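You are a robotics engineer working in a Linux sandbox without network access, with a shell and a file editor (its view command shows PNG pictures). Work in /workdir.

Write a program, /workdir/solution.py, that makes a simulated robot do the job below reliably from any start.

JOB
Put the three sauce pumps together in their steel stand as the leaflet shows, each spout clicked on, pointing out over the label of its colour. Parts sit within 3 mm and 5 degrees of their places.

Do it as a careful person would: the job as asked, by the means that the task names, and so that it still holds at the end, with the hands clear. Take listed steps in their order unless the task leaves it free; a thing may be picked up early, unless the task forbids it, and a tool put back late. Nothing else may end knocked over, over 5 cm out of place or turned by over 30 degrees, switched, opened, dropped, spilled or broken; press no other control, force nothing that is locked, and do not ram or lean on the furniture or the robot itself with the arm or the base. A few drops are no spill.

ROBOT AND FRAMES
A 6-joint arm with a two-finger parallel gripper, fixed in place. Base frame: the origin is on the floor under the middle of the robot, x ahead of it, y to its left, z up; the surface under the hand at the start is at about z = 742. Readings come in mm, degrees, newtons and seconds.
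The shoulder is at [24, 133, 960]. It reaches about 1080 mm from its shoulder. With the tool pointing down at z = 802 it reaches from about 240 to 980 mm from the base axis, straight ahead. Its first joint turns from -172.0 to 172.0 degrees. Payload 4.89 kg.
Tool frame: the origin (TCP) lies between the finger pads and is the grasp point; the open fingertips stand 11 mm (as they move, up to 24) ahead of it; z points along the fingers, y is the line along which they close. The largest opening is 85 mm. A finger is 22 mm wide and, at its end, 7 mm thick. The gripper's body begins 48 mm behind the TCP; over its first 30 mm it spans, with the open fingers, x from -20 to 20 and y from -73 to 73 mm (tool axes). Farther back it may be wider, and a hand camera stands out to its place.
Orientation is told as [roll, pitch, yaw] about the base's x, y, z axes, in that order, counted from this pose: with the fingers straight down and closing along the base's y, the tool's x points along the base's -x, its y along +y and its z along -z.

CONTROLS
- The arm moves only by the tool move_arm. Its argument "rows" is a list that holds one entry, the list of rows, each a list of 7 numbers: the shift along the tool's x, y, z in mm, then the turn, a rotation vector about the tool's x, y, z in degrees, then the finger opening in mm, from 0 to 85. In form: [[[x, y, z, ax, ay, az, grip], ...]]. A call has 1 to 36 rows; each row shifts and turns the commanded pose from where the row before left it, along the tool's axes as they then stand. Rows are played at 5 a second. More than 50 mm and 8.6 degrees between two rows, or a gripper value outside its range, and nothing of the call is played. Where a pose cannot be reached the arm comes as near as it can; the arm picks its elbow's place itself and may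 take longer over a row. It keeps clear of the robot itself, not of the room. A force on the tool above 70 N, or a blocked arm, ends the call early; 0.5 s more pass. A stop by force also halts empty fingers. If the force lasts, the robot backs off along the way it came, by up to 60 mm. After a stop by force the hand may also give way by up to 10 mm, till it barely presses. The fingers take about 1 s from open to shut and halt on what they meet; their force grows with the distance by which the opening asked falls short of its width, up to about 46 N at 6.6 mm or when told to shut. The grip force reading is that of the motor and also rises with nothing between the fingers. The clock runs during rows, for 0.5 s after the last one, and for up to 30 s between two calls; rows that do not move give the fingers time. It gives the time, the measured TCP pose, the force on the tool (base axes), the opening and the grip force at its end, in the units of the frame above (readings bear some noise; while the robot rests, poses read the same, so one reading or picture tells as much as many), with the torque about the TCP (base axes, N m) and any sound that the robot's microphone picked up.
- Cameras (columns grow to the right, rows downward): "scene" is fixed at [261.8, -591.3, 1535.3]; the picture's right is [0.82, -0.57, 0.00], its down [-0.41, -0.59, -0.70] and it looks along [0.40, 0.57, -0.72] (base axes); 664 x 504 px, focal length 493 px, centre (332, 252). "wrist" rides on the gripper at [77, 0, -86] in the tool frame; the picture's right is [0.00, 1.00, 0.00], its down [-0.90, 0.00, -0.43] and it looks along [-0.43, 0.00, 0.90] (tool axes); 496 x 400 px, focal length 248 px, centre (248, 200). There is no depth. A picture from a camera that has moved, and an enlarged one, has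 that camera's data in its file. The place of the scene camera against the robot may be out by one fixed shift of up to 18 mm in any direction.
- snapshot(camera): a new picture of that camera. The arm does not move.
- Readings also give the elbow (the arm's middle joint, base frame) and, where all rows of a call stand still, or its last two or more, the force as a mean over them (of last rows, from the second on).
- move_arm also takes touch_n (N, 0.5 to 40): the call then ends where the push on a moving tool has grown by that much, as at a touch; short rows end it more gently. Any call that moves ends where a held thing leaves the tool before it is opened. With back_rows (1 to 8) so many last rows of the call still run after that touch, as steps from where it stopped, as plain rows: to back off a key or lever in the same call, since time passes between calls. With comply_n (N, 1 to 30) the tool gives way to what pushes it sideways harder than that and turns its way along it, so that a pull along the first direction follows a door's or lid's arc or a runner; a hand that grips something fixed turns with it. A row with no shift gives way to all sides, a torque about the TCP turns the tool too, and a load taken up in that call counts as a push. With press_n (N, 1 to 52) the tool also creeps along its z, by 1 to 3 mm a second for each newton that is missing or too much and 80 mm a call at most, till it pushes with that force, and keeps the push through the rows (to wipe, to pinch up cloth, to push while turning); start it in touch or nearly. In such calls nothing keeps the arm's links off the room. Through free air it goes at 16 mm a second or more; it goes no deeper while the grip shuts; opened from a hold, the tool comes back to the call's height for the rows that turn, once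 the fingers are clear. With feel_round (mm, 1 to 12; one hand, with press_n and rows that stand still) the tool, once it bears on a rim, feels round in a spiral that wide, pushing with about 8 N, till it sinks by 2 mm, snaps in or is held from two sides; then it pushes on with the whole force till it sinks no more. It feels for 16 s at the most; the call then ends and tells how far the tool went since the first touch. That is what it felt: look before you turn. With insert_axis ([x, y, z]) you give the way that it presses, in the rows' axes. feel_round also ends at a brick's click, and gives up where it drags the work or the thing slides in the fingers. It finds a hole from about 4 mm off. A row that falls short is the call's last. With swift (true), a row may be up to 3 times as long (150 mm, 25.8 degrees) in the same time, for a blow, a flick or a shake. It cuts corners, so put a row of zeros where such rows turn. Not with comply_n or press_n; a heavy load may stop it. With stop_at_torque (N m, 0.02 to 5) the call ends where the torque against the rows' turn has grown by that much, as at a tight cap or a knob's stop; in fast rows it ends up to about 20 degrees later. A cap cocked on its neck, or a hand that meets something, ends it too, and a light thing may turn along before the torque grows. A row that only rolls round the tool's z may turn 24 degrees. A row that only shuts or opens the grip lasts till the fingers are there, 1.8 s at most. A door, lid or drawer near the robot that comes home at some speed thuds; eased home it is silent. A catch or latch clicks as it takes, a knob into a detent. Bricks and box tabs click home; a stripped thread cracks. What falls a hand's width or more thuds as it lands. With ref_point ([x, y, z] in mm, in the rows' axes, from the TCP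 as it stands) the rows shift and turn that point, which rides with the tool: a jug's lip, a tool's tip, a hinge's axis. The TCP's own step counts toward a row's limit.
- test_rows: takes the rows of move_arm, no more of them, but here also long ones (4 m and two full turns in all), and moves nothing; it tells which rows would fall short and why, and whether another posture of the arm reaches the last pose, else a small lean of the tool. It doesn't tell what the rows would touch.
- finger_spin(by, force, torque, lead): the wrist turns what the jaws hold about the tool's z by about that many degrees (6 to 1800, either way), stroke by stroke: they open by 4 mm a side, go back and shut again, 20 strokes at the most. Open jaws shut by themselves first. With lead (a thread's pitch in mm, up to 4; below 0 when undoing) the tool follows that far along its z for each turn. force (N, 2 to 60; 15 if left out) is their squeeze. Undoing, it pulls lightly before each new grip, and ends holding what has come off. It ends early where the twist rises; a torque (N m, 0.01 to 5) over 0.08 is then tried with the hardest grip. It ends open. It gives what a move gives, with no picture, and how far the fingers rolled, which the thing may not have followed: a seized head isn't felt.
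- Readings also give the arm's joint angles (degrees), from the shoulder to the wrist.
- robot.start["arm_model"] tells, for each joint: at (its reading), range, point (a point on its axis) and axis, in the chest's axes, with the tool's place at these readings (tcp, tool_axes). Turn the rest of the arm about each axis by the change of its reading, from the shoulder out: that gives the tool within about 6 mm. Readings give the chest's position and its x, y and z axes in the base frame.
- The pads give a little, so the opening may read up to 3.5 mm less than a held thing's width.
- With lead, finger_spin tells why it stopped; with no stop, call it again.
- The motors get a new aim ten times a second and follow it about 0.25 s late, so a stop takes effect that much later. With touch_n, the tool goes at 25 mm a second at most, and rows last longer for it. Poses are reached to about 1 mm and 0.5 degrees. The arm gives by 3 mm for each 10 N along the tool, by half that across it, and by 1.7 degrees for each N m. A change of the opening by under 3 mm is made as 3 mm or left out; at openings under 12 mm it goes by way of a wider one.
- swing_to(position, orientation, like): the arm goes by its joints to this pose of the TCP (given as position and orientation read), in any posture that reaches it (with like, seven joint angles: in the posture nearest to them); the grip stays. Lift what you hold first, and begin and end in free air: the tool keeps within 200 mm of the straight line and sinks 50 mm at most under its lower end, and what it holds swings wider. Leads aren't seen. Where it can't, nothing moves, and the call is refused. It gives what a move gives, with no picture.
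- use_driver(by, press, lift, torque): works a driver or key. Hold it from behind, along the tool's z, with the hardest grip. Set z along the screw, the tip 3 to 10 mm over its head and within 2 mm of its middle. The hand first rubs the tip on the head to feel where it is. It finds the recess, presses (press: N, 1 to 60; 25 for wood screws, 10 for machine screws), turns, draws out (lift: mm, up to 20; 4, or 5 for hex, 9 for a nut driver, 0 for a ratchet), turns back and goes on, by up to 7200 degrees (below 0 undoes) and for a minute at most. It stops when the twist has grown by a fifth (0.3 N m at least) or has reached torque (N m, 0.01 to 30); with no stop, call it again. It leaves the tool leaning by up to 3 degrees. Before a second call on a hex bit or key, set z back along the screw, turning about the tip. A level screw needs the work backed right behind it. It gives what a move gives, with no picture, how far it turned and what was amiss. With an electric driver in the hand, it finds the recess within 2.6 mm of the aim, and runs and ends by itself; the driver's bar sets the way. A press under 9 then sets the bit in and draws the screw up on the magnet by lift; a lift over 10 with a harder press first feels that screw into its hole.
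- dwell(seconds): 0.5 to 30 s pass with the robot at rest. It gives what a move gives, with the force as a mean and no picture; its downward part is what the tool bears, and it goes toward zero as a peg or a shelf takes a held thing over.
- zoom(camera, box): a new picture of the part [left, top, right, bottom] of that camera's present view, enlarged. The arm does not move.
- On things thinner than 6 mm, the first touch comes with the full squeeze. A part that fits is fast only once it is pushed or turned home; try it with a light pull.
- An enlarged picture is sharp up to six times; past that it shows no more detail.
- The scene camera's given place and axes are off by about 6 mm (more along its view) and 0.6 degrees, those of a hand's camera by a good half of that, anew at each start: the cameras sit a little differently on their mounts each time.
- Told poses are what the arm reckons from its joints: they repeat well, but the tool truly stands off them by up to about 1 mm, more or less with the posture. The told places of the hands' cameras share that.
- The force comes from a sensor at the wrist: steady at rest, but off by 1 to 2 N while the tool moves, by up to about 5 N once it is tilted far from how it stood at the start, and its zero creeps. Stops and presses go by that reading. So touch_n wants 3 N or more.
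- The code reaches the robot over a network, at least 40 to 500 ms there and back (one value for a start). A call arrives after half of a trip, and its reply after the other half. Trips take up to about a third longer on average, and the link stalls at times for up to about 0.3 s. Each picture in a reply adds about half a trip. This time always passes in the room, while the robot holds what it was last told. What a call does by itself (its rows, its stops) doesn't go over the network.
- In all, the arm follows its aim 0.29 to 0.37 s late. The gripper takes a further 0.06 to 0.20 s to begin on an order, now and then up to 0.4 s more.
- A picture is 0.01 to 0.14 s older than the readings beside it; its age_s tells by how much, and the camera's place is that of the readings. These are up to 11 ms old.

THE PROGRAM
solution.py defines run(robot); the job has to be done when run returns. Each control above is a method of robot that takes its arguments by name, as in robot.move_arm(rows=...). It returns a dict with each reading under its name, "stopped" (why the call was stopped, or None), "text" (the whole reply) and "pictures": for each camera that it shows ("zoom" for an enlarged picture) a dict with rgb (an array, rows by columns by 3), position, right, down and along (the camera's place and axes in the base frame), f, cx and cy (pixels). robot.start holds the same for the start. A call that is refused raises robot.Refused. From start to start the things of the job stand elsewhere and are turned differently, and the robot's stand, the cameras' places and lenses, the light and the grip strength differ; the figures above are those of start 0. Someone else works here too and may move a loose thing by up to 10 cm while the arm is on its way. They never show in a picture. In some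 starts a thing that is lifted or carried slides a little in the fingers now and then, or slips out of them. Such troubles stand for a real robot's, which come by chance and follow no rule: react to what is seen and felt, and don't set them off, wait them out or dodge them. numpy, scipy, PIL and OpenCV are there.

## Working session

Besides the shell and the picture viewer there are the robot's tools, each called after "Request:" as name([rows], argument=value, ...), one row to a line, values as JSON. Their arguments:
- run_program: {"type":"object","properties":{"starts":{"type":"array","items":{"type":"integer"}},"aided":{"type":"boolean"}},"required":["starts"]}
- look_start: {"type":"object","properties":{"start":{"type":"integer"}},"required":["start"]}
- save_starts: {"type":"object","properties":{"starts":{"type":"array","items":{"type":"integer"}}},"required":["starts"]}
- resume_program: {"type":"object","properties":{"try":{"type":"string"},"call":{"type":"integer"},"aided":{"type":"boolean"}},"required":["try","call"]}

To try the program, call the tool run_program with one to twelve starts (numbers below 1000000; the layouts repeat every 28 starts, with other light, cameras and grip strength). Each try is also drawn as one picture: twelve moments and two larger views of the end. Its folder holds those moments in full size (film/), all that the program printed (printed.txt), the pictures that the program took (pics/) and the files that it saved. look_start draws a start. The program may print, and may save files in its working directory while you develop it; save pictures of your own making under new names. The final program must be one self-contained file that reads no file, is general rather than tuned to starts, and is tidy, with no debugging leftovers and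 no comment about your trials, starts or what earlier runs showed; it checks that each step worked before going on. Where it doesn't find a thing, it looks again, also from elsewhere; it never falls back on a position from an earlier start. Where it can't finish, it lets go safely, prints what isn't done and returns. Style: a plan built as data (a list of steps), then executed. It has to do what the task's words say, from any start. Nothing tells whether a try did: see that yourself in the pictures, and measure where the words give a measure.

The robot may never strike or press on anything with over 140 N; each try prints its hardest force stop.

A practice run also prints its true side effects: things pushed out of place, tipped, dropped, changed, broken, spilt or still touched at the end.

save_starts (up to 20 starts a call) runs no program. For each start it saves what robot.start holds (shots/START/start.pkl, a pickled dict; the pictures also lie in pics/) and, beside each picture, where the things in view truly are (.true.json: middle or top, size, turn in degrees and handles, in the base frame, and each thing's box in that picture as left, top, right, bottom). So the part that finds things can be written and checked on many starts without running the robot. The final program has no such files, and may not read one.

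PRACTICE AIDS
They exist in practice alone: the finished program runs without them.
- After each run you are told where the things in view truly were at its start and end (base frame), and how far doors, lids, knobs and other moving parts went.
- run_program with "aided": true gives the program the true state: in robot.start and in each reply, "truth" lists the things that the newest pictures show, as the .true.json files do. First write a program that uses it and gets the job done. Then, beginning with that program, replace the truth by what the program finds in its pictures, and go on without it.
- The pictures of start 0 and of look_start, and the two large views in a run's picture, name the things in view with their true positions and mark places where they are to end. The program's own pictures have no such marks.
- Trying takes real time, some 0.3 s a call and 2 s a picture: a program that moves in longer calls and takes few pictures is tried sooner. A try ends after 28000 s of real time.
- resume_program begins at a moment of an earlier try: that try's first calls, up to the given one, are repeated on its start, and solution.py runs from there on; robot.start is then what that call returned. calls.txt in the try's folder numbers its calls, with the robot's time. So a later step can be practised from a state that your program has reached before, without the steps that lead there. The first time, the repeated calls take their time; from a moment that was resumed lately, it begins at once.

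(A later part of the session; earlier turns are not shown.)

```bash
cd /workdir; cat src/a_head.py src/b_shapes.py src/c_vision.py
```

```text
"""Put three sauce pumps together in their steel stand.

The job is a list of steps (make_plan) in the leaflet's order: pots, lids, barrels,
plungers, spouts. Things are found by fitting their edges to the pictures. For each step
the robot looks at the part, picks it up, measures how it lies in the fingers, puts it in
under force guard, and looks whether it sits. Units are mm, degrees and newtons.
"""
import contextlib
import itertools
from dataclasses import dataclass, field
from functools import lru_cache
from typing import Callable

import cv2
import numpy as np
from numpy.linalg import inv, norm
from scipy.spatial.transform import Rotation


class Trouble(Exception):
    """Something went wrong that another attempt may put right."""


class Stuck(Trouble):
    """A part can't be gripped where it lies."""


# ---------------------------------------------------------------- poses

UP = np.array([0.0, 0.0, 1.0])


def pose(x=0.0, y=0.0, z=0.0, roll=0.0, pitch=0.0, yaw=0.0):
    a = np.radians([roll, pitch, yaw])
    (cr, cp, cy), (sr, sp, sy) = np.cos(a), np.sin(a)
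    return np.array([[cy * cp, cy * sp * sr - sy * cr, cy * sp * cr + sy * sr, x],
                     [sy * cp, sy * sp * sr + cy * cr, sy * sp * cr - cy * sr, y],
                     [-sp, cp * sr, cp * cr, z],
                     [0.0, 0.0, 0.0, 1.0]])


def twist(v):
    """The pose given by a shift and a rotation vector."""
    T = pose(*v[:3])
    T[:3, :3] = Rotation.from_rotvec(v[3:], degrees=True).as_matrix()
    return T


def untwist(T):
    return np.r_[T[:3, 3], Rotation.from_matrix(T[:3, :3]).as_rotvec(degrees=True)]


def apply(T, points):
    return np.asarray(points, float) @ T[:3, :3].T + T[:3, 3]


def nudged(T, frame, v):
    """T after a twist that is given in a frame."""
    return frame @ twist(v) @ inv(frame) @ T


def raised(T, dz):
    return pose(z=dz) @ T


def heading(v):
    return np.degrees(np.arctan2(v[1], v[0]))


def tilt(T):
    return np.degrees(np.arccos(np.clip(T[2, 2], -1, 1)))


def wrap(angle, period=360.0):
    return (angle + period / 2) % period - period / 2


def unit(v):
    return v / (norm(v, axis=-1, keepdims=True) + 1e-12)


# ---------------------------------------------------------------- shapes

def outline(hx, hy, radius):
    """The corners of a rounded rectangle, anticlockwise."""
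    arc = np.radians(np.linspace(0, 90, 9 if radius == hx else 5 if radius else 1))
    points = []
    for k, (sx, sy) in enumerate([(1, 1), (-1, 1), (-1, -1), (1, -1)]):
        a = (arc[:-1] if radius == hx == hy else arc) + k * np.pi / 2
        points.append(np.c_[sx * (hx - radius) + radius * np.cos(a),
                            sy * (hy - radius) + radius * np.sin(a)])
    return np.vstack(points)


def edge(a, b, face1, face2, sharp, spacing):
    """Samples of an edge: point, direction, its two faces' normals, whether it is sharp."""
    n = max(1, round(norm(b - a) / spacing))
    points = a + (b - a) * ((np.arange(n) + 0.5) / n)[:, None]
    return np.c_[points, np.tile(np.r_[unit(b - a), face1, face2, sharp], (n, 1))]


class Solid:
    """A convex prism or frustum on a rounded rectangle. Blunt rims show only as outline."""

    def __init__(self, hx, hy, radius, z0, z1, inset=(0, 0), at=pose(), blunt=(False, False),
                 shows=True):
        rings = []
        for z, d in zip((z0, z1), inset):
            ring = outline(hx - d, hy - d, radius - d if radius else 0)
            rings.append(apply(at, np.c_[ring, np.full(len(ring), z)]))
        self.low, self.high = rings
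        self.axis, self.blunt, self.shows = at[:3, 2], blunt, shows
        self.sides = unit(np.cross(np.roll(self.low, -1, 0) - self.low, self.high - self.low))
        self.normals = np.vstack([self.sides, -self.axis, self.axis])
        self.offsets = (self.normals * np.vstack([self.low, self.low[0], self.high[0]])).sum(1, keepdims=True)
        self.corners = np.vstack(rings)

    def edges(self, spacing):
        rows = []
        for i, side in enumerate(self.sides):
            j, before = (i + 1) % len(self.sides), self.sides[i - 1]
            rows += [edge(self.low[i], self.low[j], side, -self.axis, not self.blunt[0], spacing),
                     edge(self.high[i], self.high[j], side, self.axis, not self.blunt[1], spacing),
                     edge(self.low[i], self.high[i], side, before, side @ before < 0.5, spacing)]
        return np.vstack(rows)

    def gap(self, points):
        return (self.normals @ points.T - self.offsets).max(0)

    def hides(self, points, eye):
        start = self.normals @ points.T - self.offsets + 0.4
        rate = self.normals @ (eye - points).T
        crossing = -start / np.where(abs(rate) < 1e-9, 1e-9, rate)
        enter = np.where(rate < -1e-9, crossing, 0).max(0)
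        leave = np.where(rate >= -1e-9, crossing, 1).min(0)
        return np.maximum(enter, 0) < np.minimum(leave, 1)


def disc(radius, z0, z1, **options):
    return Solid(radius, radius, radius, z0, z1, **options)


def box(x0, x1, y0, y1, z0, z1, at=pose(), **options):
    middle = pose((x0 + x1) / 2, (y0 + y1) / 2)
    return Solid((x1 - x0) / 2, (y1 - y0) / 2, 0, z0, z1, at=at @ middle, **options)


def mouth(hx, hy, radius, z, x=0.0, y=0.0):
    """The rim of an opening in an upward face, or in the underside (z = 0)."""
    ring = outline(hx, hy, radius) + [x, y]
    return np.c_[ring, np.full(len(ring), z)]


class Shape:
    """Convex solids, and the edges by which they are recognised."""

    def __init__(self, solids, mouths=(), spacing=3.0, mesh=6.0):
        self.solids = solids
        rows = [np.zeros((0, 13))] + [s.edges(spacing) for s in solids if s.shows]
        rows += [edge(a, b, *[UP if a[2] else -UP] * 2, True, spacing)
                 for ring in mouths for a, b in zip(ring, np.roll(ring, -1, 0))]
        self.edges = np.vstack(rows)
        self.corners = np.vstack([s.corners for s in solids])
        hull = np.vstack([self.corners] + [s.edges(mesh)[:, :3] for s in solids])
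        self.hull = hull[np.unique(np.round(hull / 4), axis=0, return_index=True)[1]]
        self.low, self.high = self.corners.min(0), self.corners.max(0)
        self.centre = (self.low + self.high) / 2
        self.radius = norm(self.corners - self.centre, axis=1).max()

    def gap(self, points):
        return np.min([s.gap(points) for s in self.solids], axis=0)

    def nearest(self, points, limit):
        near = points[((points > self.low - limit) & (points < self.high + limit)).all(1)]
        return min(limit, self.gap(near).min()) if len(near) else limit

    def hides(self, points, eye):
        hidden = np.zeros(len(points), bool)
        for solid in self.solids:
            if solid.shows:
                hidden |= solid.hides(points, eye)
        return hidden

    def seen_from(self, eye):
        """Points and directions of the edges that show to an eye in the shape's frame."""
        e = self.edges
        sight = eye - e[:, :3]
        front1, front2 = (sight * e[:, 6:9]).sum(1) > 0, (sight * e[:, 9:12]).sum(1) > 0
        e = e[np.where(e[:, 12] > 0, front1 | front2, front1 != front2)]
        e = e[~self.hides(e[:, :3], eye)]
        return e[:, :3], e[:, 3:6]


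@dataclass(eq=False)
class Rest:
    """A way a thing can lie on the table, and the heights of the edges that it then shows.

    cost tells against setting it down so; usual rests are those of a bench that is laid out.
    Where tips is set, it stands on an edge and tips upright when it is let go.
    """
    levels: tuple
    attitude: np.ndarray = field(default_factory=pose)
    period: float = 360.0
    cost: float = 0.0
    usual: bool = False
    tips: bool = False


@dataclass(eq=False)
class Grip:
    """A place where the pads can hold a part.

    From the pose at, the hand is turned about z and leans about the line on which it closes.
    The fingertips reach by depth past that place, but stay above the height floor.
    seats tells whether a part that is held so can be put into its seat.
    """
    width: float
    at: np.ndarray
    turns: tuple
    leans: tuple
    cost: float = 0.0
    floor: float = -np.inf
    depth: float = 7.0
    seats: bool = True


@dataclass(eq=False)
class Kind:
    """A kind of thing. Its frame has z up when it is upright; period is its symmetry.

    paint lists points that show its colour; walls stand for its shape where a finger may reach in.
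    seat is its pose on what bears it, entry how deep it goes in, push the force that may take.
    """
    name: str
    shape: Shape
    period: float
    rests: tuple = ()
    paint: tuple = ()
    grips: tuple = ()
    walls: Shape = None
    squeeze: float = 7.5
    seat: np.ndarray = None
    entry: float = 0.0
    push: float = 0.0

    def resting(self, rest, yaw, x=0.0, y=0.0):
        """The pose in which it rests so on the plane z = 0, with its middle over x, y."""
        T = pose(yaw=yaw) @ rest.attitude
        middle = apply(T, self.shape.centre)
        return pose(x - middle[0], y - middle[1], -apply(T, self.shape.corners)[:, 2].min()) @ T


def both_ways(*angles):
    return tuple(side * angle for angle in angles for side in (1, -1))


def leanings(kind):
    """Ways in which a thing may lean on another, with one end on the table."""
    if kind.period:
        attitudes = [pose(roll=roll, pitch=pitch) @ rest.attitude for rest in kind.rests if not rest.tips
                     for angle in both_ways(15, 30) for roll, pitch in ((angle, 0), (0, angle))]
    else:
        attitudes = [pose(pitch=angle) for angle in range(18, 160, 14)]
    heights = [np.ptp(apply(A, kind.shape.corners)[:, 2]) for A in attitudes]
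    return [Rest(tuple(np.arange(8, height + 4, 9)), A) for A, height in zip(attitudes, heights)]


BAYS = (-86.1, 0.0, 86.1)
COLLAR_OFFSET = 22.2
DRAFT = 2.35
SIDES = (1, -1)
ALL_ROUND = tuple(range(0, 360, 15))
LEANS = (0, *both_ways(12, 24, 34, 45))
ACROSS = both_ways(60, 75, 90, 105, 120)

MAT = Kind("mat", Shape([Solid(165, 390, 15, -1, 0)], spacing=12, mesh=100), 180)

STAND = Kind("stand", Shape([box(-135, 135, -65.8, 65.8, 0, 50)],
                            [mouth(29, 55, 0, 50, x) for x in BAYS], spacing=6), 180,
             (Rest((50,), period=180, usual=True),))

DRAINER = Kind("drainer", Shape([box(-58, 58, -89, 89, 0, 30)],
                                [mouth(13, 13, 13, 30, -31, y) for y in (-62, 0, 62)], spacing=6), 360,
               (Rest((30,), usual=True),))

POT = Kind(
    "pot", Shape([Solid(29, 54.8, 7.2, 0, 90, inset=(3.7, 0))], [mouth(26.4, 52.3, 5.5, 90)]), 180,
    rests=(Rest((90,), period=180, usual=True), Rest((106,), pose(roll=90 - DRAFT)),
           Rest((54,), pose(pitch=90 - DRAFT), cost=500), Rest((90,), pose(roll=180), 180, 500)),
    grips=(Grip(58, pose(z=71), (90,), LEANS),
           *(Grip(58, pose(y=25 * side, z=71), (90,), (*LEANS, *both_ways(56)), 15) for side in SIDES),
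           *(Grip(54, pose(y=28 * side, z=22), (90,), both_ways(90, 120, 135, 150, 175), seats=False)
             for side in SIDES),
           Grip(2.5, pose(0, 53, 79, roll=-DRAFT), (0, 180), LEANS[:7], 60),
           Grip(2.5, pose(27.3, 0, 79, pitch=DRAFT), (90, 270), LEANS[:7], 60),
           *(Grip(2.5, pose(x * side, 53, 83, roll=-DRAFT), (turn,), (lean * side * way,), 60)
             for x, lean in ((0, 34), (3, 45)) for side in SIDES for turn, way in ((0, 1), (180, -1)))),
    walls=Shape([box(x0, x1, y0, y1, 0, 90, pose(yaw=yaw)) for yaw in (0, 180)
                 for x0, x1, y0, y1 in ((24.5, 29, -55, 55), (-29, 29, 51.5, 55))], mesh=3),
    squeeze=4.5, seat=pose(z=8), entry=42)

LID = Kind(
    "lid", Shape([Solid(25.2, 51, 5, 0, 6.8, at=pose(y=COLLAR_OFFSET)),
                  Solid(28.9, 54.8, 7.6, 6.8, 10.9, at=pose(y=COLLAR_OFFSET)),
                  disc(19, 10.9, 27)], [mouth(14.5, 14.5, 14.5, z) for z in (0, 27)]), 360,
    rests=(Rest((11, 27), usual=True), Rest((8, 17, 26, 35), pose(roll=195.5), cost=500),
           *(Rest((8, 30, 52), pose(pitch=121.6 * side), cost=np.inf) for side in SIDES),
           *(Rest((), pose(roll=-angle), cost=10 * angle, tips=True) for angle in (35, 48, 60)),
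           *(Rest((), pose(pitch=50 * side), cost=500, tips=True) for side in SIDES)),
    paint=tuple(itertools.product((-20, 0, 20), (32, 50, 66), (9,))),
    grips=(Grip(38, pose(z=20), (90, 270), LEANS, floor=13.5),
           Grip(38, pose(z=20), ALL_ROUND, LEANS, 12, floor=13.5),
           Grip(58, pose(y=-5, z=9), (90, 270), both_ways(105, 115, 130, 150, 165), seats=False),
           Grip(11, pose(y=40, z=5.5, roll=90), (0, 180), ACROSS, depth=-8, seats=False)),
    seat=pose(y=-COLLAR_OFFSET, z=83), entry=7)

BARREL = Kind(
    "barrel", Shape([disc(12.5, 0, 4, inset=(3.2, 0), blunt=(False, True)),
                     disc(12.5, 4, 94.7, blunt=(True, False)), disc(18.1, 94.7, 109)],
                    [mouth(11.4, 11.4, 11.4, 109), mouth(9.5, 9.5, 9.5, 107)]), 0,
    rests=(Rest((109,), period=0, cost=300, usual=True), Rest((15,), pose(pitch=86.5), usual=True),
           Rest((14, 109), pose(pitch=180), 0, 500)),
    grips=(Grip(36, pose(z=102), (0,), (*LEANS, *both_ways(54)), floor=96.7),
           Grip(25, pose(z=60), (0,), ACROSS, seats=False),
           Grip(25, pose(z=20), (0,), both_ways(45, 67, 90, 112, 135, 150), 15, depth=5, seats=False),
           Grip(14.3, pose(16, 0, 101.85, roll=90, yaw=90), (0, 180), (0,), 80, depth=2.5, seats=False)),
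    seat=pose(z=-67.7), entry=95)

PLUNGER = Kind(
    "plunger", Shape([disc(9, 0, 3, inset=(2, 0), blunt=(False, True)),
                      disc(9, 3, 60, blunt=(True, False)), disc(13, 60, 72),
                      disc(7.5, 72, 91, shows=False), disc(9, 91, 94), disc(5, 94, 104.4),
                      disc(5, 104.4, 106, inset=(0, 1.4))]), 0,
    rests=(Rest((74, 96), period=0, cost=300, usual=True), Rest((12,), pose(pitch=86))),
    grips=(Grip(26, pose(z=67), (0,), LEANS, floor=62.5),
           Grip(26, pose(z=69), (0,), both_ways(34, 45, 54), 20, floor=61.5, depth=3.5),
           Grip(26, pose(z=66), (0,), ACROSS, depth=5, seats=False),
           Grip(18, pose(z=40), (0,), ACROSS, 10, depth=4, seats=False),
           Grip(18, pose(z=15), (0,), both_ways(45, 67, 90, 112, 135), 20, depth=4, seats=False),
           Grip(10, pose(z=100), (0,), both_ways(45, 67, 90, 112), 40, depth=4, seats=False),
           Grip(12, pose(12, 0, 66, roll=90, yaw=90), (0, 180), (0,), 80, depth=2, seats=False)),
    seat=pose(z=49), entry=60, push=50)

SPOUT = Kind(
    "spout", Shape([disc(16, 0, 24.6, blunt=(False, True)),
                    disc(16, 24.6, 26.8, inset=(0, 1.3), blunt=(True, True)),
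                    disc(14.7, 26.8, 28.5, inset=(0, 6), blunt=(True, True)),
                    disc(4.3, 14, 48, at=pose(z=19.7, roll=90), blunt=(True, True)),
                    disc(4.3, 0, 15, at=pose(y=-48, z=19.7, roll=140), blunt=(True, False))], spacing=2.0), 360,
    rests=(Rest((22,), usual=True), *(Rest((8, 16), pose(pitch=90 * side) @ pose(yaw=11.6 * side)) for side in SIDES),
< truncated lines 351-462 >
...elf.middle + self.f * q[..., :2] / np.maximum(q[..., 2:], 1.0)

    def sees(self, points, others=()):
        """Which points lie in the picture, hidden neither by the hand nor by other bodies."""
        uv = self.pixels(points)
        seen = ((uv > 3) & (uv < self.size - 4)).all(1)
        eye = self.T[:3, 3]
        for shape, T in [*others, *([self.hand] if self.hand else [])]:
            rays, to_body = unit(points - eye), apply(T, shape.centre) - eye
            near = seen & (norm(np.cross(rays, to_body), axis=1) < shape.radius)
            if near.any():
                back = inv(T)
                seen[near] = ~shape.hides(apply(back, points[near]), apply(back, eye))
        return seen

    def colours(self, points, others=()):
        """The colours at those of the points that show."""
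        uv = np.round(self.pixels(points[self.sees(points, others)])).astype(int)
        return self.smooth[uv[:, 1], uv[:, 0]] / self.white

    def share(self, shape, T, others=()):
        """How much of a body's outline the picture ought to show."""
        return self.sees(apply(T, shape.seen_from(apply(inv(T), self.T[:3, 3]))[0]), others).mean()

    def edge_field(self, corner, shape, cell):
        """Edge directions (as doubled angles) and a weight of 1 where the picture shows a level grid."""
        x, y = np.meshgrid(*((np.arange(0, n, 4) + 1.5) * cell for n in shape[::-1]))
        shown = self.sees(apply(corner, np.c_[x.ravel(), y.ravel(), 0 * x.ravel()])).reshape(x.shape)
        shown = cv2.resize(cv2.erode(np.float32(shown), np.ones((2, 2))), None, fx=4, fy=4)[:shape[0], :shape[1]]
        left, top, width, height = cv2.boundingRect(np.uint8(shown > 0))
        field = np.dstack([shown] * 3)
        if width:
            step = cell / 2
            plane = inv(self.T) @ corner @ pose(left * cell - step / 2, top * cell - step / 2)
            lens = np.c_[np.diag([self.f, self.f, 0])[:, :2], [*self.middle, 1]]
            stride = step * self.f / max(self.T[2, 3] - corner[2, 3], 30)
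            source = cv2.GaussianBlur(self.smooth, (0, 0), 0.4 * stride) if stride > 1.5 else self.smooth
            flat = cv2.warpPerspective(source, lens @ plane[:3, [0, 1, 3]] * [step, step, 1], (2 * width, 2 * height),
                                       flags=cv2.INTER_LINEAR | cv2.WARP_INVERSE_MAP, borderMode=cv2.BORDER_REPLICATE)
            gx, gy = (cv2.Sobel(flat, cv2.CV_32F, dx, 1 - dx, scale=0.125) for dx in (1, 0))
            xx, yy, xy = (cv2.transform(a * b, np.ones((1, 3))) for a, b in ((gx, gx), (gy, gy), (gx, gy)))
            floor = np.float32(2.5 * self.noise * min(stride, 1.0)) ** 2
            weight = 1 / (0.6 * (xx + yy) + 0.6 * cv2.GaussianBlur(xx + yy, (0, 0), 3) + floor)
            directions = cv2.merge([(xx - yy) * weight, 2 * xy * weight])
            field[top:top + height, left:left + width, :2] *= cv2.resize(directions, (width, height),
                                                                         interpolation=cv2.INTER_AREA)
        return field

    def misfit(self, points, directions, reach):
        """Match model edge points to picture edges up to about reach (mm) away.

        Gives each point's offset in mm, its edge strength (0 to 1), and the direction
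        in space in which moving the point makes the offset grow.
        """
        uv, q = self.pixels(points), self.local(points)
        along = unit(self.pixels(points + 0.1 * directions) - uv)
        across = np.c_[-along[:, 1], along[:, 0]]
        scale = self.f / q[:, 2]
        width = np.maximum(reach * scale, 1.2)
        steps = np.arange(-np.ceil(1.6 * width.max()) - 1, np.ceil(1.6 * width.max()) + 1.5)
        line = uv[:, None] + across[:, None] * steps[:, None]
        gx, gy = (sum(cv2.remap(g, (line + k * along[:, None]).astype(np.float32), None, cv2.INTER_CUBIC,
                                borderMode=cv2.BORDER_REPLICATE) for k in (-1.5, 0, 1.5)) / 3
                  for g in self.slopes)
        normal, tangent = (norm(gx * d[:, 0, None, None] + gy * d[:, 1, None, None], axis=2)
                           for d in (across, along))
        a, b, c = normal[:, :-2], normal[:, 1:-1], normal[:, 2:]
        offset = steps[1:-1] + 0.5 * (a - c) / np.minimum(a - 2 * b + c, -1e-6)
        clear = np.maximum(b - 1.5 * tangent[:, 1:-1], 0) * ((b >= a) & (b >= c)) / self.noise
        best = np.argmax(np.sqrt(clear) * np.exp(-0.5 * (offset / width[:, None]) ** 2), 1)
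        row = np.arange(len(points))
        strength = np.clip((clear[row, best] - 1.0) / 2.0, 0, 1)
        outward = np.c_[across, -(across * q[:, :2]).sum(1) / q[:, 2]] @ self.T[:3, :3].T
        return np.where(strength > 0, -offset[row, best] / scale, 0), strength, outward, scale


def matches(picture, shape, T, others, reach):
    """Weighted edge matches of a shape in a picture, or None where it is out of view."""
    points, directions = shape.seen_from(apply(inv(T), picture.T[:3, 3]))
    points, directions = apply(T, points), directions @ T[:3, :3].T
    seen = picture.sees(points, others)
    if seen.sum() < 12:
        return None
    points = points[seen]
    offset, strength, outward, scale = picture.misfit(points, directions[seen], reach)
    blur = 0.15 + 0.4 / scale
    weight = strength / (1 + (offset / (0.4 * reach + blur)) ** 2) ** 2 / blur ** 2 / 8
    support = strength / (1 + (offset / (1.6 * blur)) ** 4)
    return points, offset, outward, weight, support


def leverage(frame, points, outward):
    """How the offsets change with a small twist given in a frame."""
    arm, push = apply(inv(frame), points), outward @ frame[:3, :3]
    return np.c_[push, np.radians(np.cross(arm, push))]


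def fit(shape, T, pictures, slack, others=(), frame=None, reach=(3, 2, 1.2, 0.7, 0.5)):
    """Fit a shape's edges to pictures; gives its pose and the share of its edges that show.

    slack is how far it may be expected to shift along and turn about the axes of frame.
    """
    frame = pose(*apply(T, shape.centre)) if frame is None else frame
    stiffness, v, support = 1 / np.square(slack), np.zeros(6), []
    for r in (*reach, reach[-1]):
        now = nudged(T, frame, v)
        H, g, support = np.diag(stiffness), stiffness * v, []
        for picture in pictures:
            found = matches(picture, shape, now, others, r)
            if found:
                points, offset, outward, weight, shown = found
                J = leverage(frame @ pose(*v[:3]), points, outward)
                H, g = H + J.T @ (J * weight[:, None]), g + J.T @ (offset * weight)
                support.append(shown)
        v -= np.linalg.solve(H, g)
    support = np.concatenate(support) if support else np.zeros(1)
    return nudged(T, frame, v), support.sum() / (len(support) + 10)


def best_fit(shape, T, pictures, slack, others, frame, reach=(3, 2, 1.2, 0.7, 0.5)):
    """Like fit, but it starts anew a few steps aside along each free axis, as long as that helps."""
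    steps = [k * step for step in np.diag([3.5, 3.5, 3.5, 5, 5, 4.5])[np.array(slack) >= 2]
             for k in both_ways(1, 2)]
    best = fit(shape, T, pictures, slack, others, frame, reach)
    for _ in range(3):
        other = max((fit(shape, nudged(best[0], frame, step), pictures, slack, others, frame, reach)
                     for step in steps), key=lambda f: f[1])
        if other[1] < best[1] + 0.03:
            break
        best = other
    return best


def stencil(kind, rest, yaw, cell):
    """What edge_field gives round a thing that rests so, turned by yaw."""
    T = kind.resting(rest, yaw)
    points, directions = kind.shape.seen_from(apply(inv(T), [0.01, 0.02, 5000]))
    points, directions = apply(T, points), directions @ T[:3, :3].T
    half = int(kind.shape.radius / cell) + 3
    image = np.zeros((2 * half + 1, 2 * half + 1, 2 * len(rest.levels)), np.float32)
    angle = 2 * np.arctan2(directions[:, 0], -directions[:, 1])
    u, v = np.round(points[:, :2] / cell + half).astype(int).T
    count = 0
    for k, level in enumerate(rest.levels):
        near = (abs(points[:, 2] - level) < 4.5) & (abs(directions[:, 2]) < 0.85)
        np.add.at(image, (v[near], u[near], 2 * k), np.cos(angle[near]))
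        np.add.at(image, (v[near], u[near], 2 * k + 1), np.sin(angle[near]))
        count += near.sum()
    return cv2.GaussianBlur(image, (0, 0), 0.6) / np.float32(count)


def spot(kind, rest, pictures, area, reach, cell, earlier=()):
    """Poses of a thing resting so, likeliest first, up to reach (x, y) from the pose area.

    Edges that earlier pictures show as well count for less.
    """
    def edges(views, level):
        corner = area @ pose(-(nx + half) * cell, -(ny + half) * cell, level)
        total = sum(p.edge_field(corner, (2 * (ny + half) + 1, 2 * (nx + half) + 1), cell) for p in views)
        return total[..., :2] / np.maximum(total[..., 2:], 1.0 + 0.5 * (len(views) > 2))

    half = int(kind.shape.radius / cell) + 3
    nx, ny = (int(r / cell) for r in reach)
    layers = np.dstack([edges(pictures, level) - (0.7 * edges(earlier, level) if earlier else 0)
                        for level in rest.levels]).astype(np.float32)
    turns = int(np.radians(rest.period) * kind.shape.radius / cell / 2.2) + 1
    best, best_yaw = -1.0, 0.0
    for yaw in np.arange(turns) * rest.period / turns:
        score = cv2.matchTemplate(layers, stencil(kind, rest, yaw, cell), cv2.TM_CCORR)
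        best, best_yaw = np.maximum(best, score), np.where(score > best, yaw, best_yaw)
    while best.max() > 0.05:
        v, u = np.unravel_index(np.argmax(best), best.shape)
        yield area @ kind.resting(rest, best_yaw[v, u], (u - nx) * cell, (v - ny) * cell)
        cv2.circle(best, (int(u), int(v)), int(10 / cell), -1.0, -1)


def find_mat(pictures, cell=8.0):
    """The pose of the blue mat, or None."""
    x, y = np.meshgrid(np.arange(-300, 1500, cell), np.arange(-1300, 1300, cell))
    points = np.dstack([x, y, np.full_like(x, TABLE_Z)])
    votes, views = 0.0, 0.0
    for p in pictures:
        tint = np.log((p.smooth[..., 2] + 4) / (p.smooth[..., 0] + 4))
        blue = (tint > np.percentile(tint, 30) + 0.27) & (p.smooth[..., 2] < 1.3 * np.percentile(p.smooth, 70))
        uv = p.pixels(points).astype(np.float32)
        votes = votes + cv2.remap(np.float32(blue), uv, None, cv2.INTER_LINEAR)
        views = views + cv2.remap(np.ones(blue.shape, np.float32), uv, None, cv2.INTER_LINEAR)
    blue = np.float32(np.minimum(2 * votes / np.maximum(views, 1), 1) * (np.hypot(x, y) < 1150))
    near = np.dstack([*np.meshgrid(*[np.arange(-60, 61) * cell] * 2), np.full((121, 121), -0.5)])
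    found = []
    for yaw in np.arange(-90, 90, 2.0):
        gap = MAT.shape.gap(apply(pose(yaw=-yaw), near.reshape(-1, 3))).reshape(121, 121)
        match = cv2.filter2D(blue, -1, np.float32(2.0 * (gap < 0) - (gap < 50)))
        _, score, _, (u, v) = cv2.minMaxLoc(match)
        found.append((score / (gap < 0).sum(), x[v, u], y[v, u], yaw))
    share, x, y, yaw = max(found)
    if share < 0.25:
        return None
    T = pose(x, y, TABLE_Z, yaw=heading([x, y]) + wrap(yaw - heading([x, y]), 180))
    return fit(MAT.shape, T, pictures, [15, 15, 0.5, 0.1, 0.1, 2], reach=(10, 7, 5, 3, 2))[0]


def find_leaflet(pictures, mat):
    """The leaflet stands somewhere along the mat's far edge."""
    fits = [fit(LEAFLET.shape, mat @ pose(174, y), pictures, [0.1, 30, 0.1, 0.01, 0.01, 0.05],
                reach=(16, 10, 6, 4)) for y in range(-120, 61, 30)]
    return max(fits, key=lambda f: f[1])[0]


def calibrate(pictures, stand):
    """Fit the stand and the wrist camera's mounting error together; gives both, and the fit's score."""
    stiffness = 1 / np.square([3, 3, 5, 0.5, 0.5, 0.5, 10, 10, 0.03, 0.5, 0.5, 3])
    frame = pose(*stand[:2, 3], TABLE_Z + 50, yaw=heading(stand[:, 0]))

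    def refine(v, reaches):
        for reach in reaches:
            H, g, support = np.diag(stiffness), stiffness * v, [np.zeros(10)]
            now = frame @ twist(v[6:]) @ pose(z=-50)
            for picture in pictures:
                picture.T = picture.told @ twist(v[:6])
                found = matches(picture, STAND.shape, now, (), reach)
                if found:
                    points, offset, outward, weight, shown = found
                    J = np.c_[-leverage(picture.T, points, outward), leverage(frame, points, outward)]
                    H, g = H + J.T @ (J * weight[:, None]), g + J.T @ (offset * weight)
                    support.append(shown)
            v = v - np.linalg.solve(H, g)
        return v, np.concatenate(support).mean()

    rough = [refine(np.r_[0, 0, depth, 0, 0, 0, x, y, 0, 0, 0, 0], (6, 4, 3, 2, 2))
             for depth, x, y in itertools.product((0, -8, 8), (0, -8, 8), (0, -6, 6, -12, 12))]
    v, score = refine(max(rough, key=lambda r: r[1])[0], (2, 1.2, 0.8, 0.5, 0.5, 0.5))
    return twist(v[:6]), frame @ twist(v[6:]) @ pose(z=-50), score


def white_point(pictures):
    """The colour cast of a camera: most of what is bright on the bench is grey or white."""
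    colours = np.vstack([p.smooth[::4, ::4].reshape(-1, 3) for p in pictures])
    colours = colours[colours.max(1) < 245]
    colours = colours[colours.sum(1) >= np.percentile(colours.sum(1), 55)]
    return np.median(colours / colours.mean(1, keepdims=True), axis=0)


def painted(kind, T, pictures, others=()):
    """The name of the colour that a thing shows; None where that rules out its kind."""
    if not kind.paint:
        return ""
    colours = np.vstack([p.colours(apply(T, kind.paint), others) for p in pictures])
    if len(colours) == 0:
        return None
    red, green, blue = np.median(colours, axis=0)
    if kind is LID:
        return "" if max(red, green, blue) < 110 and blue < 1.3 * red + 6 else None
    if red < 1.15 * blue + 4:
        return None
    hue = 60 * (green - blue) / (red - blue)
    return min(HUES, key=lambda name: abs(HUES[name] - hue))


def read_labels(pictures, stand):
    """The stand's pose with its labels toward -y, and their colours by bay; or None."""
    def facing(view):
        return -unit(apply(inv(view[1]), view[0].T[:3, 3]) - [0, -66, 25])[1]

    patch = np.array(list(itertools.product(range(-28, 29, 7), [-66.5], (15, 20, 30, 35))))
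    views = sorted(itertools.product(pictures, (stand, stand @ pose(yaw=180))), key=facing, reverse=True)
    for picture, T in (view for view in views if facing(view) > 0.2):
        samples = [picture.colours(apply(T, patch + [x, 0, 0])) for x in BAYS]
        if min(map(len, samples)) >= 10:
            red, green, blue = np.array([np.median(s, axis=0) for s in samples]).T + 5
            reddest, yellowest = np.argmax(red / green), np.argmax(green / blue)
            if reddest != yellowest and min((red / green)[reddest], (green / blue)[yellowest]) > 1.45:
                return T, [{reddest: "red", yellowest: "yellow"}.get(bay, "brown") for bay in range(3)]
    return None
```

```bash
cd /workdir; sed -n 262,357p src/b_shapes.py; sed -n 1,30p src/c_vision.py
```

```text
           Grip(12, pose(12, 0, 66, roll=90, yaw=90), (0, 180), (0,), 80, depth=2, seats=False)),
    seat=pose(z=49), entry=60, push=50)

SPOUT = Kind(
    "spout", Shape([disc(16, 0, 24.6, blunt=(False, True)),
                    disc(16, 24.6, 26.8, inset=(0, 1.3), blunt=(True, True)),
                    disc(14.7, 26.8, 28.5, inset=(0, 6), blunt=(True, True)),
                    disc(4.3, 14, 48, at=pose(z=19.7, roll=90), blunt=(True, True)),
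                    disc(4.3, 0, 15, at=pose(y=-48, z=19.7, roll=140), blunt=(True, False))], spacing=2.0), 360,
    rests=(Rest((22,), usual=True), *(Rest((8, 16), pose(pitch=90 * side) @ pose(yaw=11.6 * side)) for side in SIDES),
           Rest((8, 28), pose(roll=174), cost=500)),
    paint=((0, 0, 22), (8, 0, 20), (-8, 0, 20), (0, 8, 20), (0, -8, 20), (0, -30, 20), (0, -42, 20)),
    grips=(Grip(32, pose(z=12), (90,), LEANS, floor=5),
           Grip(32, pose(z=12), (55, 72, 108, 125), LEANS, 8, floor=5),
           Grip(32, pose(z=12), (235, 252, 270, 288, 305), LEANS, 15, floor=5),
           Grip(8.6, pose(y=-36, z=19), (90, 270), LEANS, floor=5, seats=False),
           Grip(32, pose(z=12), (90, 270), both_ways(156, 175), seats=False),
           Grip(28, pose(z=14, roll=90), (0, 180), ACROSS, seats=False),
           *(Grip(32, pose(x * side, 0, z), (turn,), (-lean * side * way,), 40, seats=lean < 90)
             for x, z, lean in ((6.7, 3, 45), (7.5, 2, 54), (3.5, 5.5, 124), (3.5, 5.5, 135), (3, 5.5, 146))
             for side in SIDES for turn, way in ((0, 1), (180, -1)))),
    seat=pose(z=93.7), entry=12.3, push=50)

# The leaflet's order: each kind sits on the one before it.
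STACK = (POT, LID, BARREL, PLUNGER, SPOUT)
HUES = {"red": 0.0, "brown": 21.0, "yellow": 46.0}

LEAFLET = Kind("leaflet", Shape([box(0, 2, -210, 210, 0, 304, at=pose(pitch=30.3)),
                                 box(0, 150, -210, 210, 0, 304, at=pose(pitch=30.3), shows=False)],
                                spacing=12, mesh=15), 360)

# The walls and the neighbouring work place, in the mat's frame (x away from the robot).
ROOM = Shape([box(368, 500, -1200, 700, -50, 1200), box(-440, 500, 548, 700, -50, 1200),
              box(-150, 170, -1200, -640, 0, 80), box(0, 200, -1200, -530, 0, 304, at=pose(165, pitch=30.3))],
             spacing=500, mesh=25)
BARS = Kind("bars", Shape([box(-150, 150, -640, -408, 0, 20, shows=False)], mesh=25), 360)
BENCH_LOW, BENCH_HIGH = np.array([-420.0, -620.0]), np.array([360.0, 540.0])
TABLE_Z = 741.0


@dataclass(eq=False)
class Thing:
    """A thing and its last known pose.

    It is lost while it isn't known to be there, and missing while it isn't even likely to be.
    It is askew where it doesn't rest flat on the table, and suspect where what sat on it has moved.
    sighted lists the poses that searches have given since it was last in the hand.
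    """
    kind: Kind
    T: np.ndarray = None
    score: float = 0.0
    colour: str = ""
    lost: bool = True
    missing: bool = True
    askew: bool = False
    suspect: bool = False
    clicked: bool = False
    sighted: list = field(default_factory=list)

    @property
    def name(self):
        return f"{self.colour} {self.kind.name}".strip()

    @property
    def centre(self):
        return apply(self.T, self.kind.shape.centre)

    @property
    def body(self):
        return self.kind.shape, self.T

    def merit(self, new):
        """What a fit of this thing is worth: less where it is askew, or was sighted before to no avail."""
        repeats = sum(norm(apply(T, self.kind.shape.centre) - new.centre) < 15 and tilt(inv(T) @ new.T) < 15
                      for T in self.sighted)
        return new.score - 0.06 * (new.askew + repeats)


def fingertip(opening):
    """How far the fingertips stand ahead of the TCP."""
    return np.interp(opening, [0, 26, 38, 50, 58, 70, 85], [24, 24.5, 23.9, 22, 20.3, 17, 11])


@lru_cache(maxsize=None)
def hand_shape(opening):
    half, tip = opening / 2, fingertip(opening)
    solids = [box(-20, 20, -43, 43, -112, -49), disc(40, -215, -110, shows=False),
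              box(38, 98, -16, 16, -125, -84, shows=False),
              box(-56, -32, -16, 16, -123, -82, shows=False)]
    for side in (pose(), pose(yaw=180)):
        knuckle = max(half + 34, 60)
        solids += [box(-11, 11, half, half + 7, tip - 38, tip, side),
                   box(-8, 8, half + 6, half + 14, tip - 38, tip - 6, side),
                   box(-16, 16, half - 1, half + 34, tip - 56, tip - 38, side),
                   box(-20, 20, max(half - 22, 7), knuckle, tip - 110, tip - 56, side)]
    return Shape(solids, spacing=50, mesh=8)


# ---------------------------------------------------------------- seeing

class Picture:
    """A picture, its camera (off its told place by mount), and what of the hand was in front of it."""

    def __init__(self, data, mount=pose(), white=1.0, hand=None):
        self.told = pose(*data["position"])
        axes = np.array([data["right"], data["down"], data["along"]], float).T
        self.told[:3, :3] = Rotation.from_matrix(axes).as_matrix()
        self.T = self.told @ mount
        self.f, self.middle = data["f"], np.array([data["cx"], data["cy"]]) - 0.5
        self.white, self.hand = white, hand
        self.smooth = cv2.GaussianBlur(np.asarray(data["rgb"], np.float32), (0, 0), 0.8)
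        self.size = np.array(self.smooth.shape[1::-1])
        self.slopes = [cv2.Sobel(self.smooth, cv2.CV_32F, dx, 1 - dx, scale=0.125) for dx in (1, 0)]
        strength = norm(np.dstack(self.slopes), axis=2)
        self.noise = max(0.35, float(np.percentile(strength[self.smooth.max(2) < 245], 30)))

    def local(self, points):
        return (points - self.T[:3, 3]) @ self.T[:3, :3]

    def pixels(self, points):
        q = self.local(points)
        return self.middle + self.f * q[..., :2] / np.maximum(q[..., 2:], 1.0)

    def sees(self, points, others=()):
        """Which points lie in the picture, hidden neither by the hand nor by other bodies."""
        uv = self.pixels(points)
```

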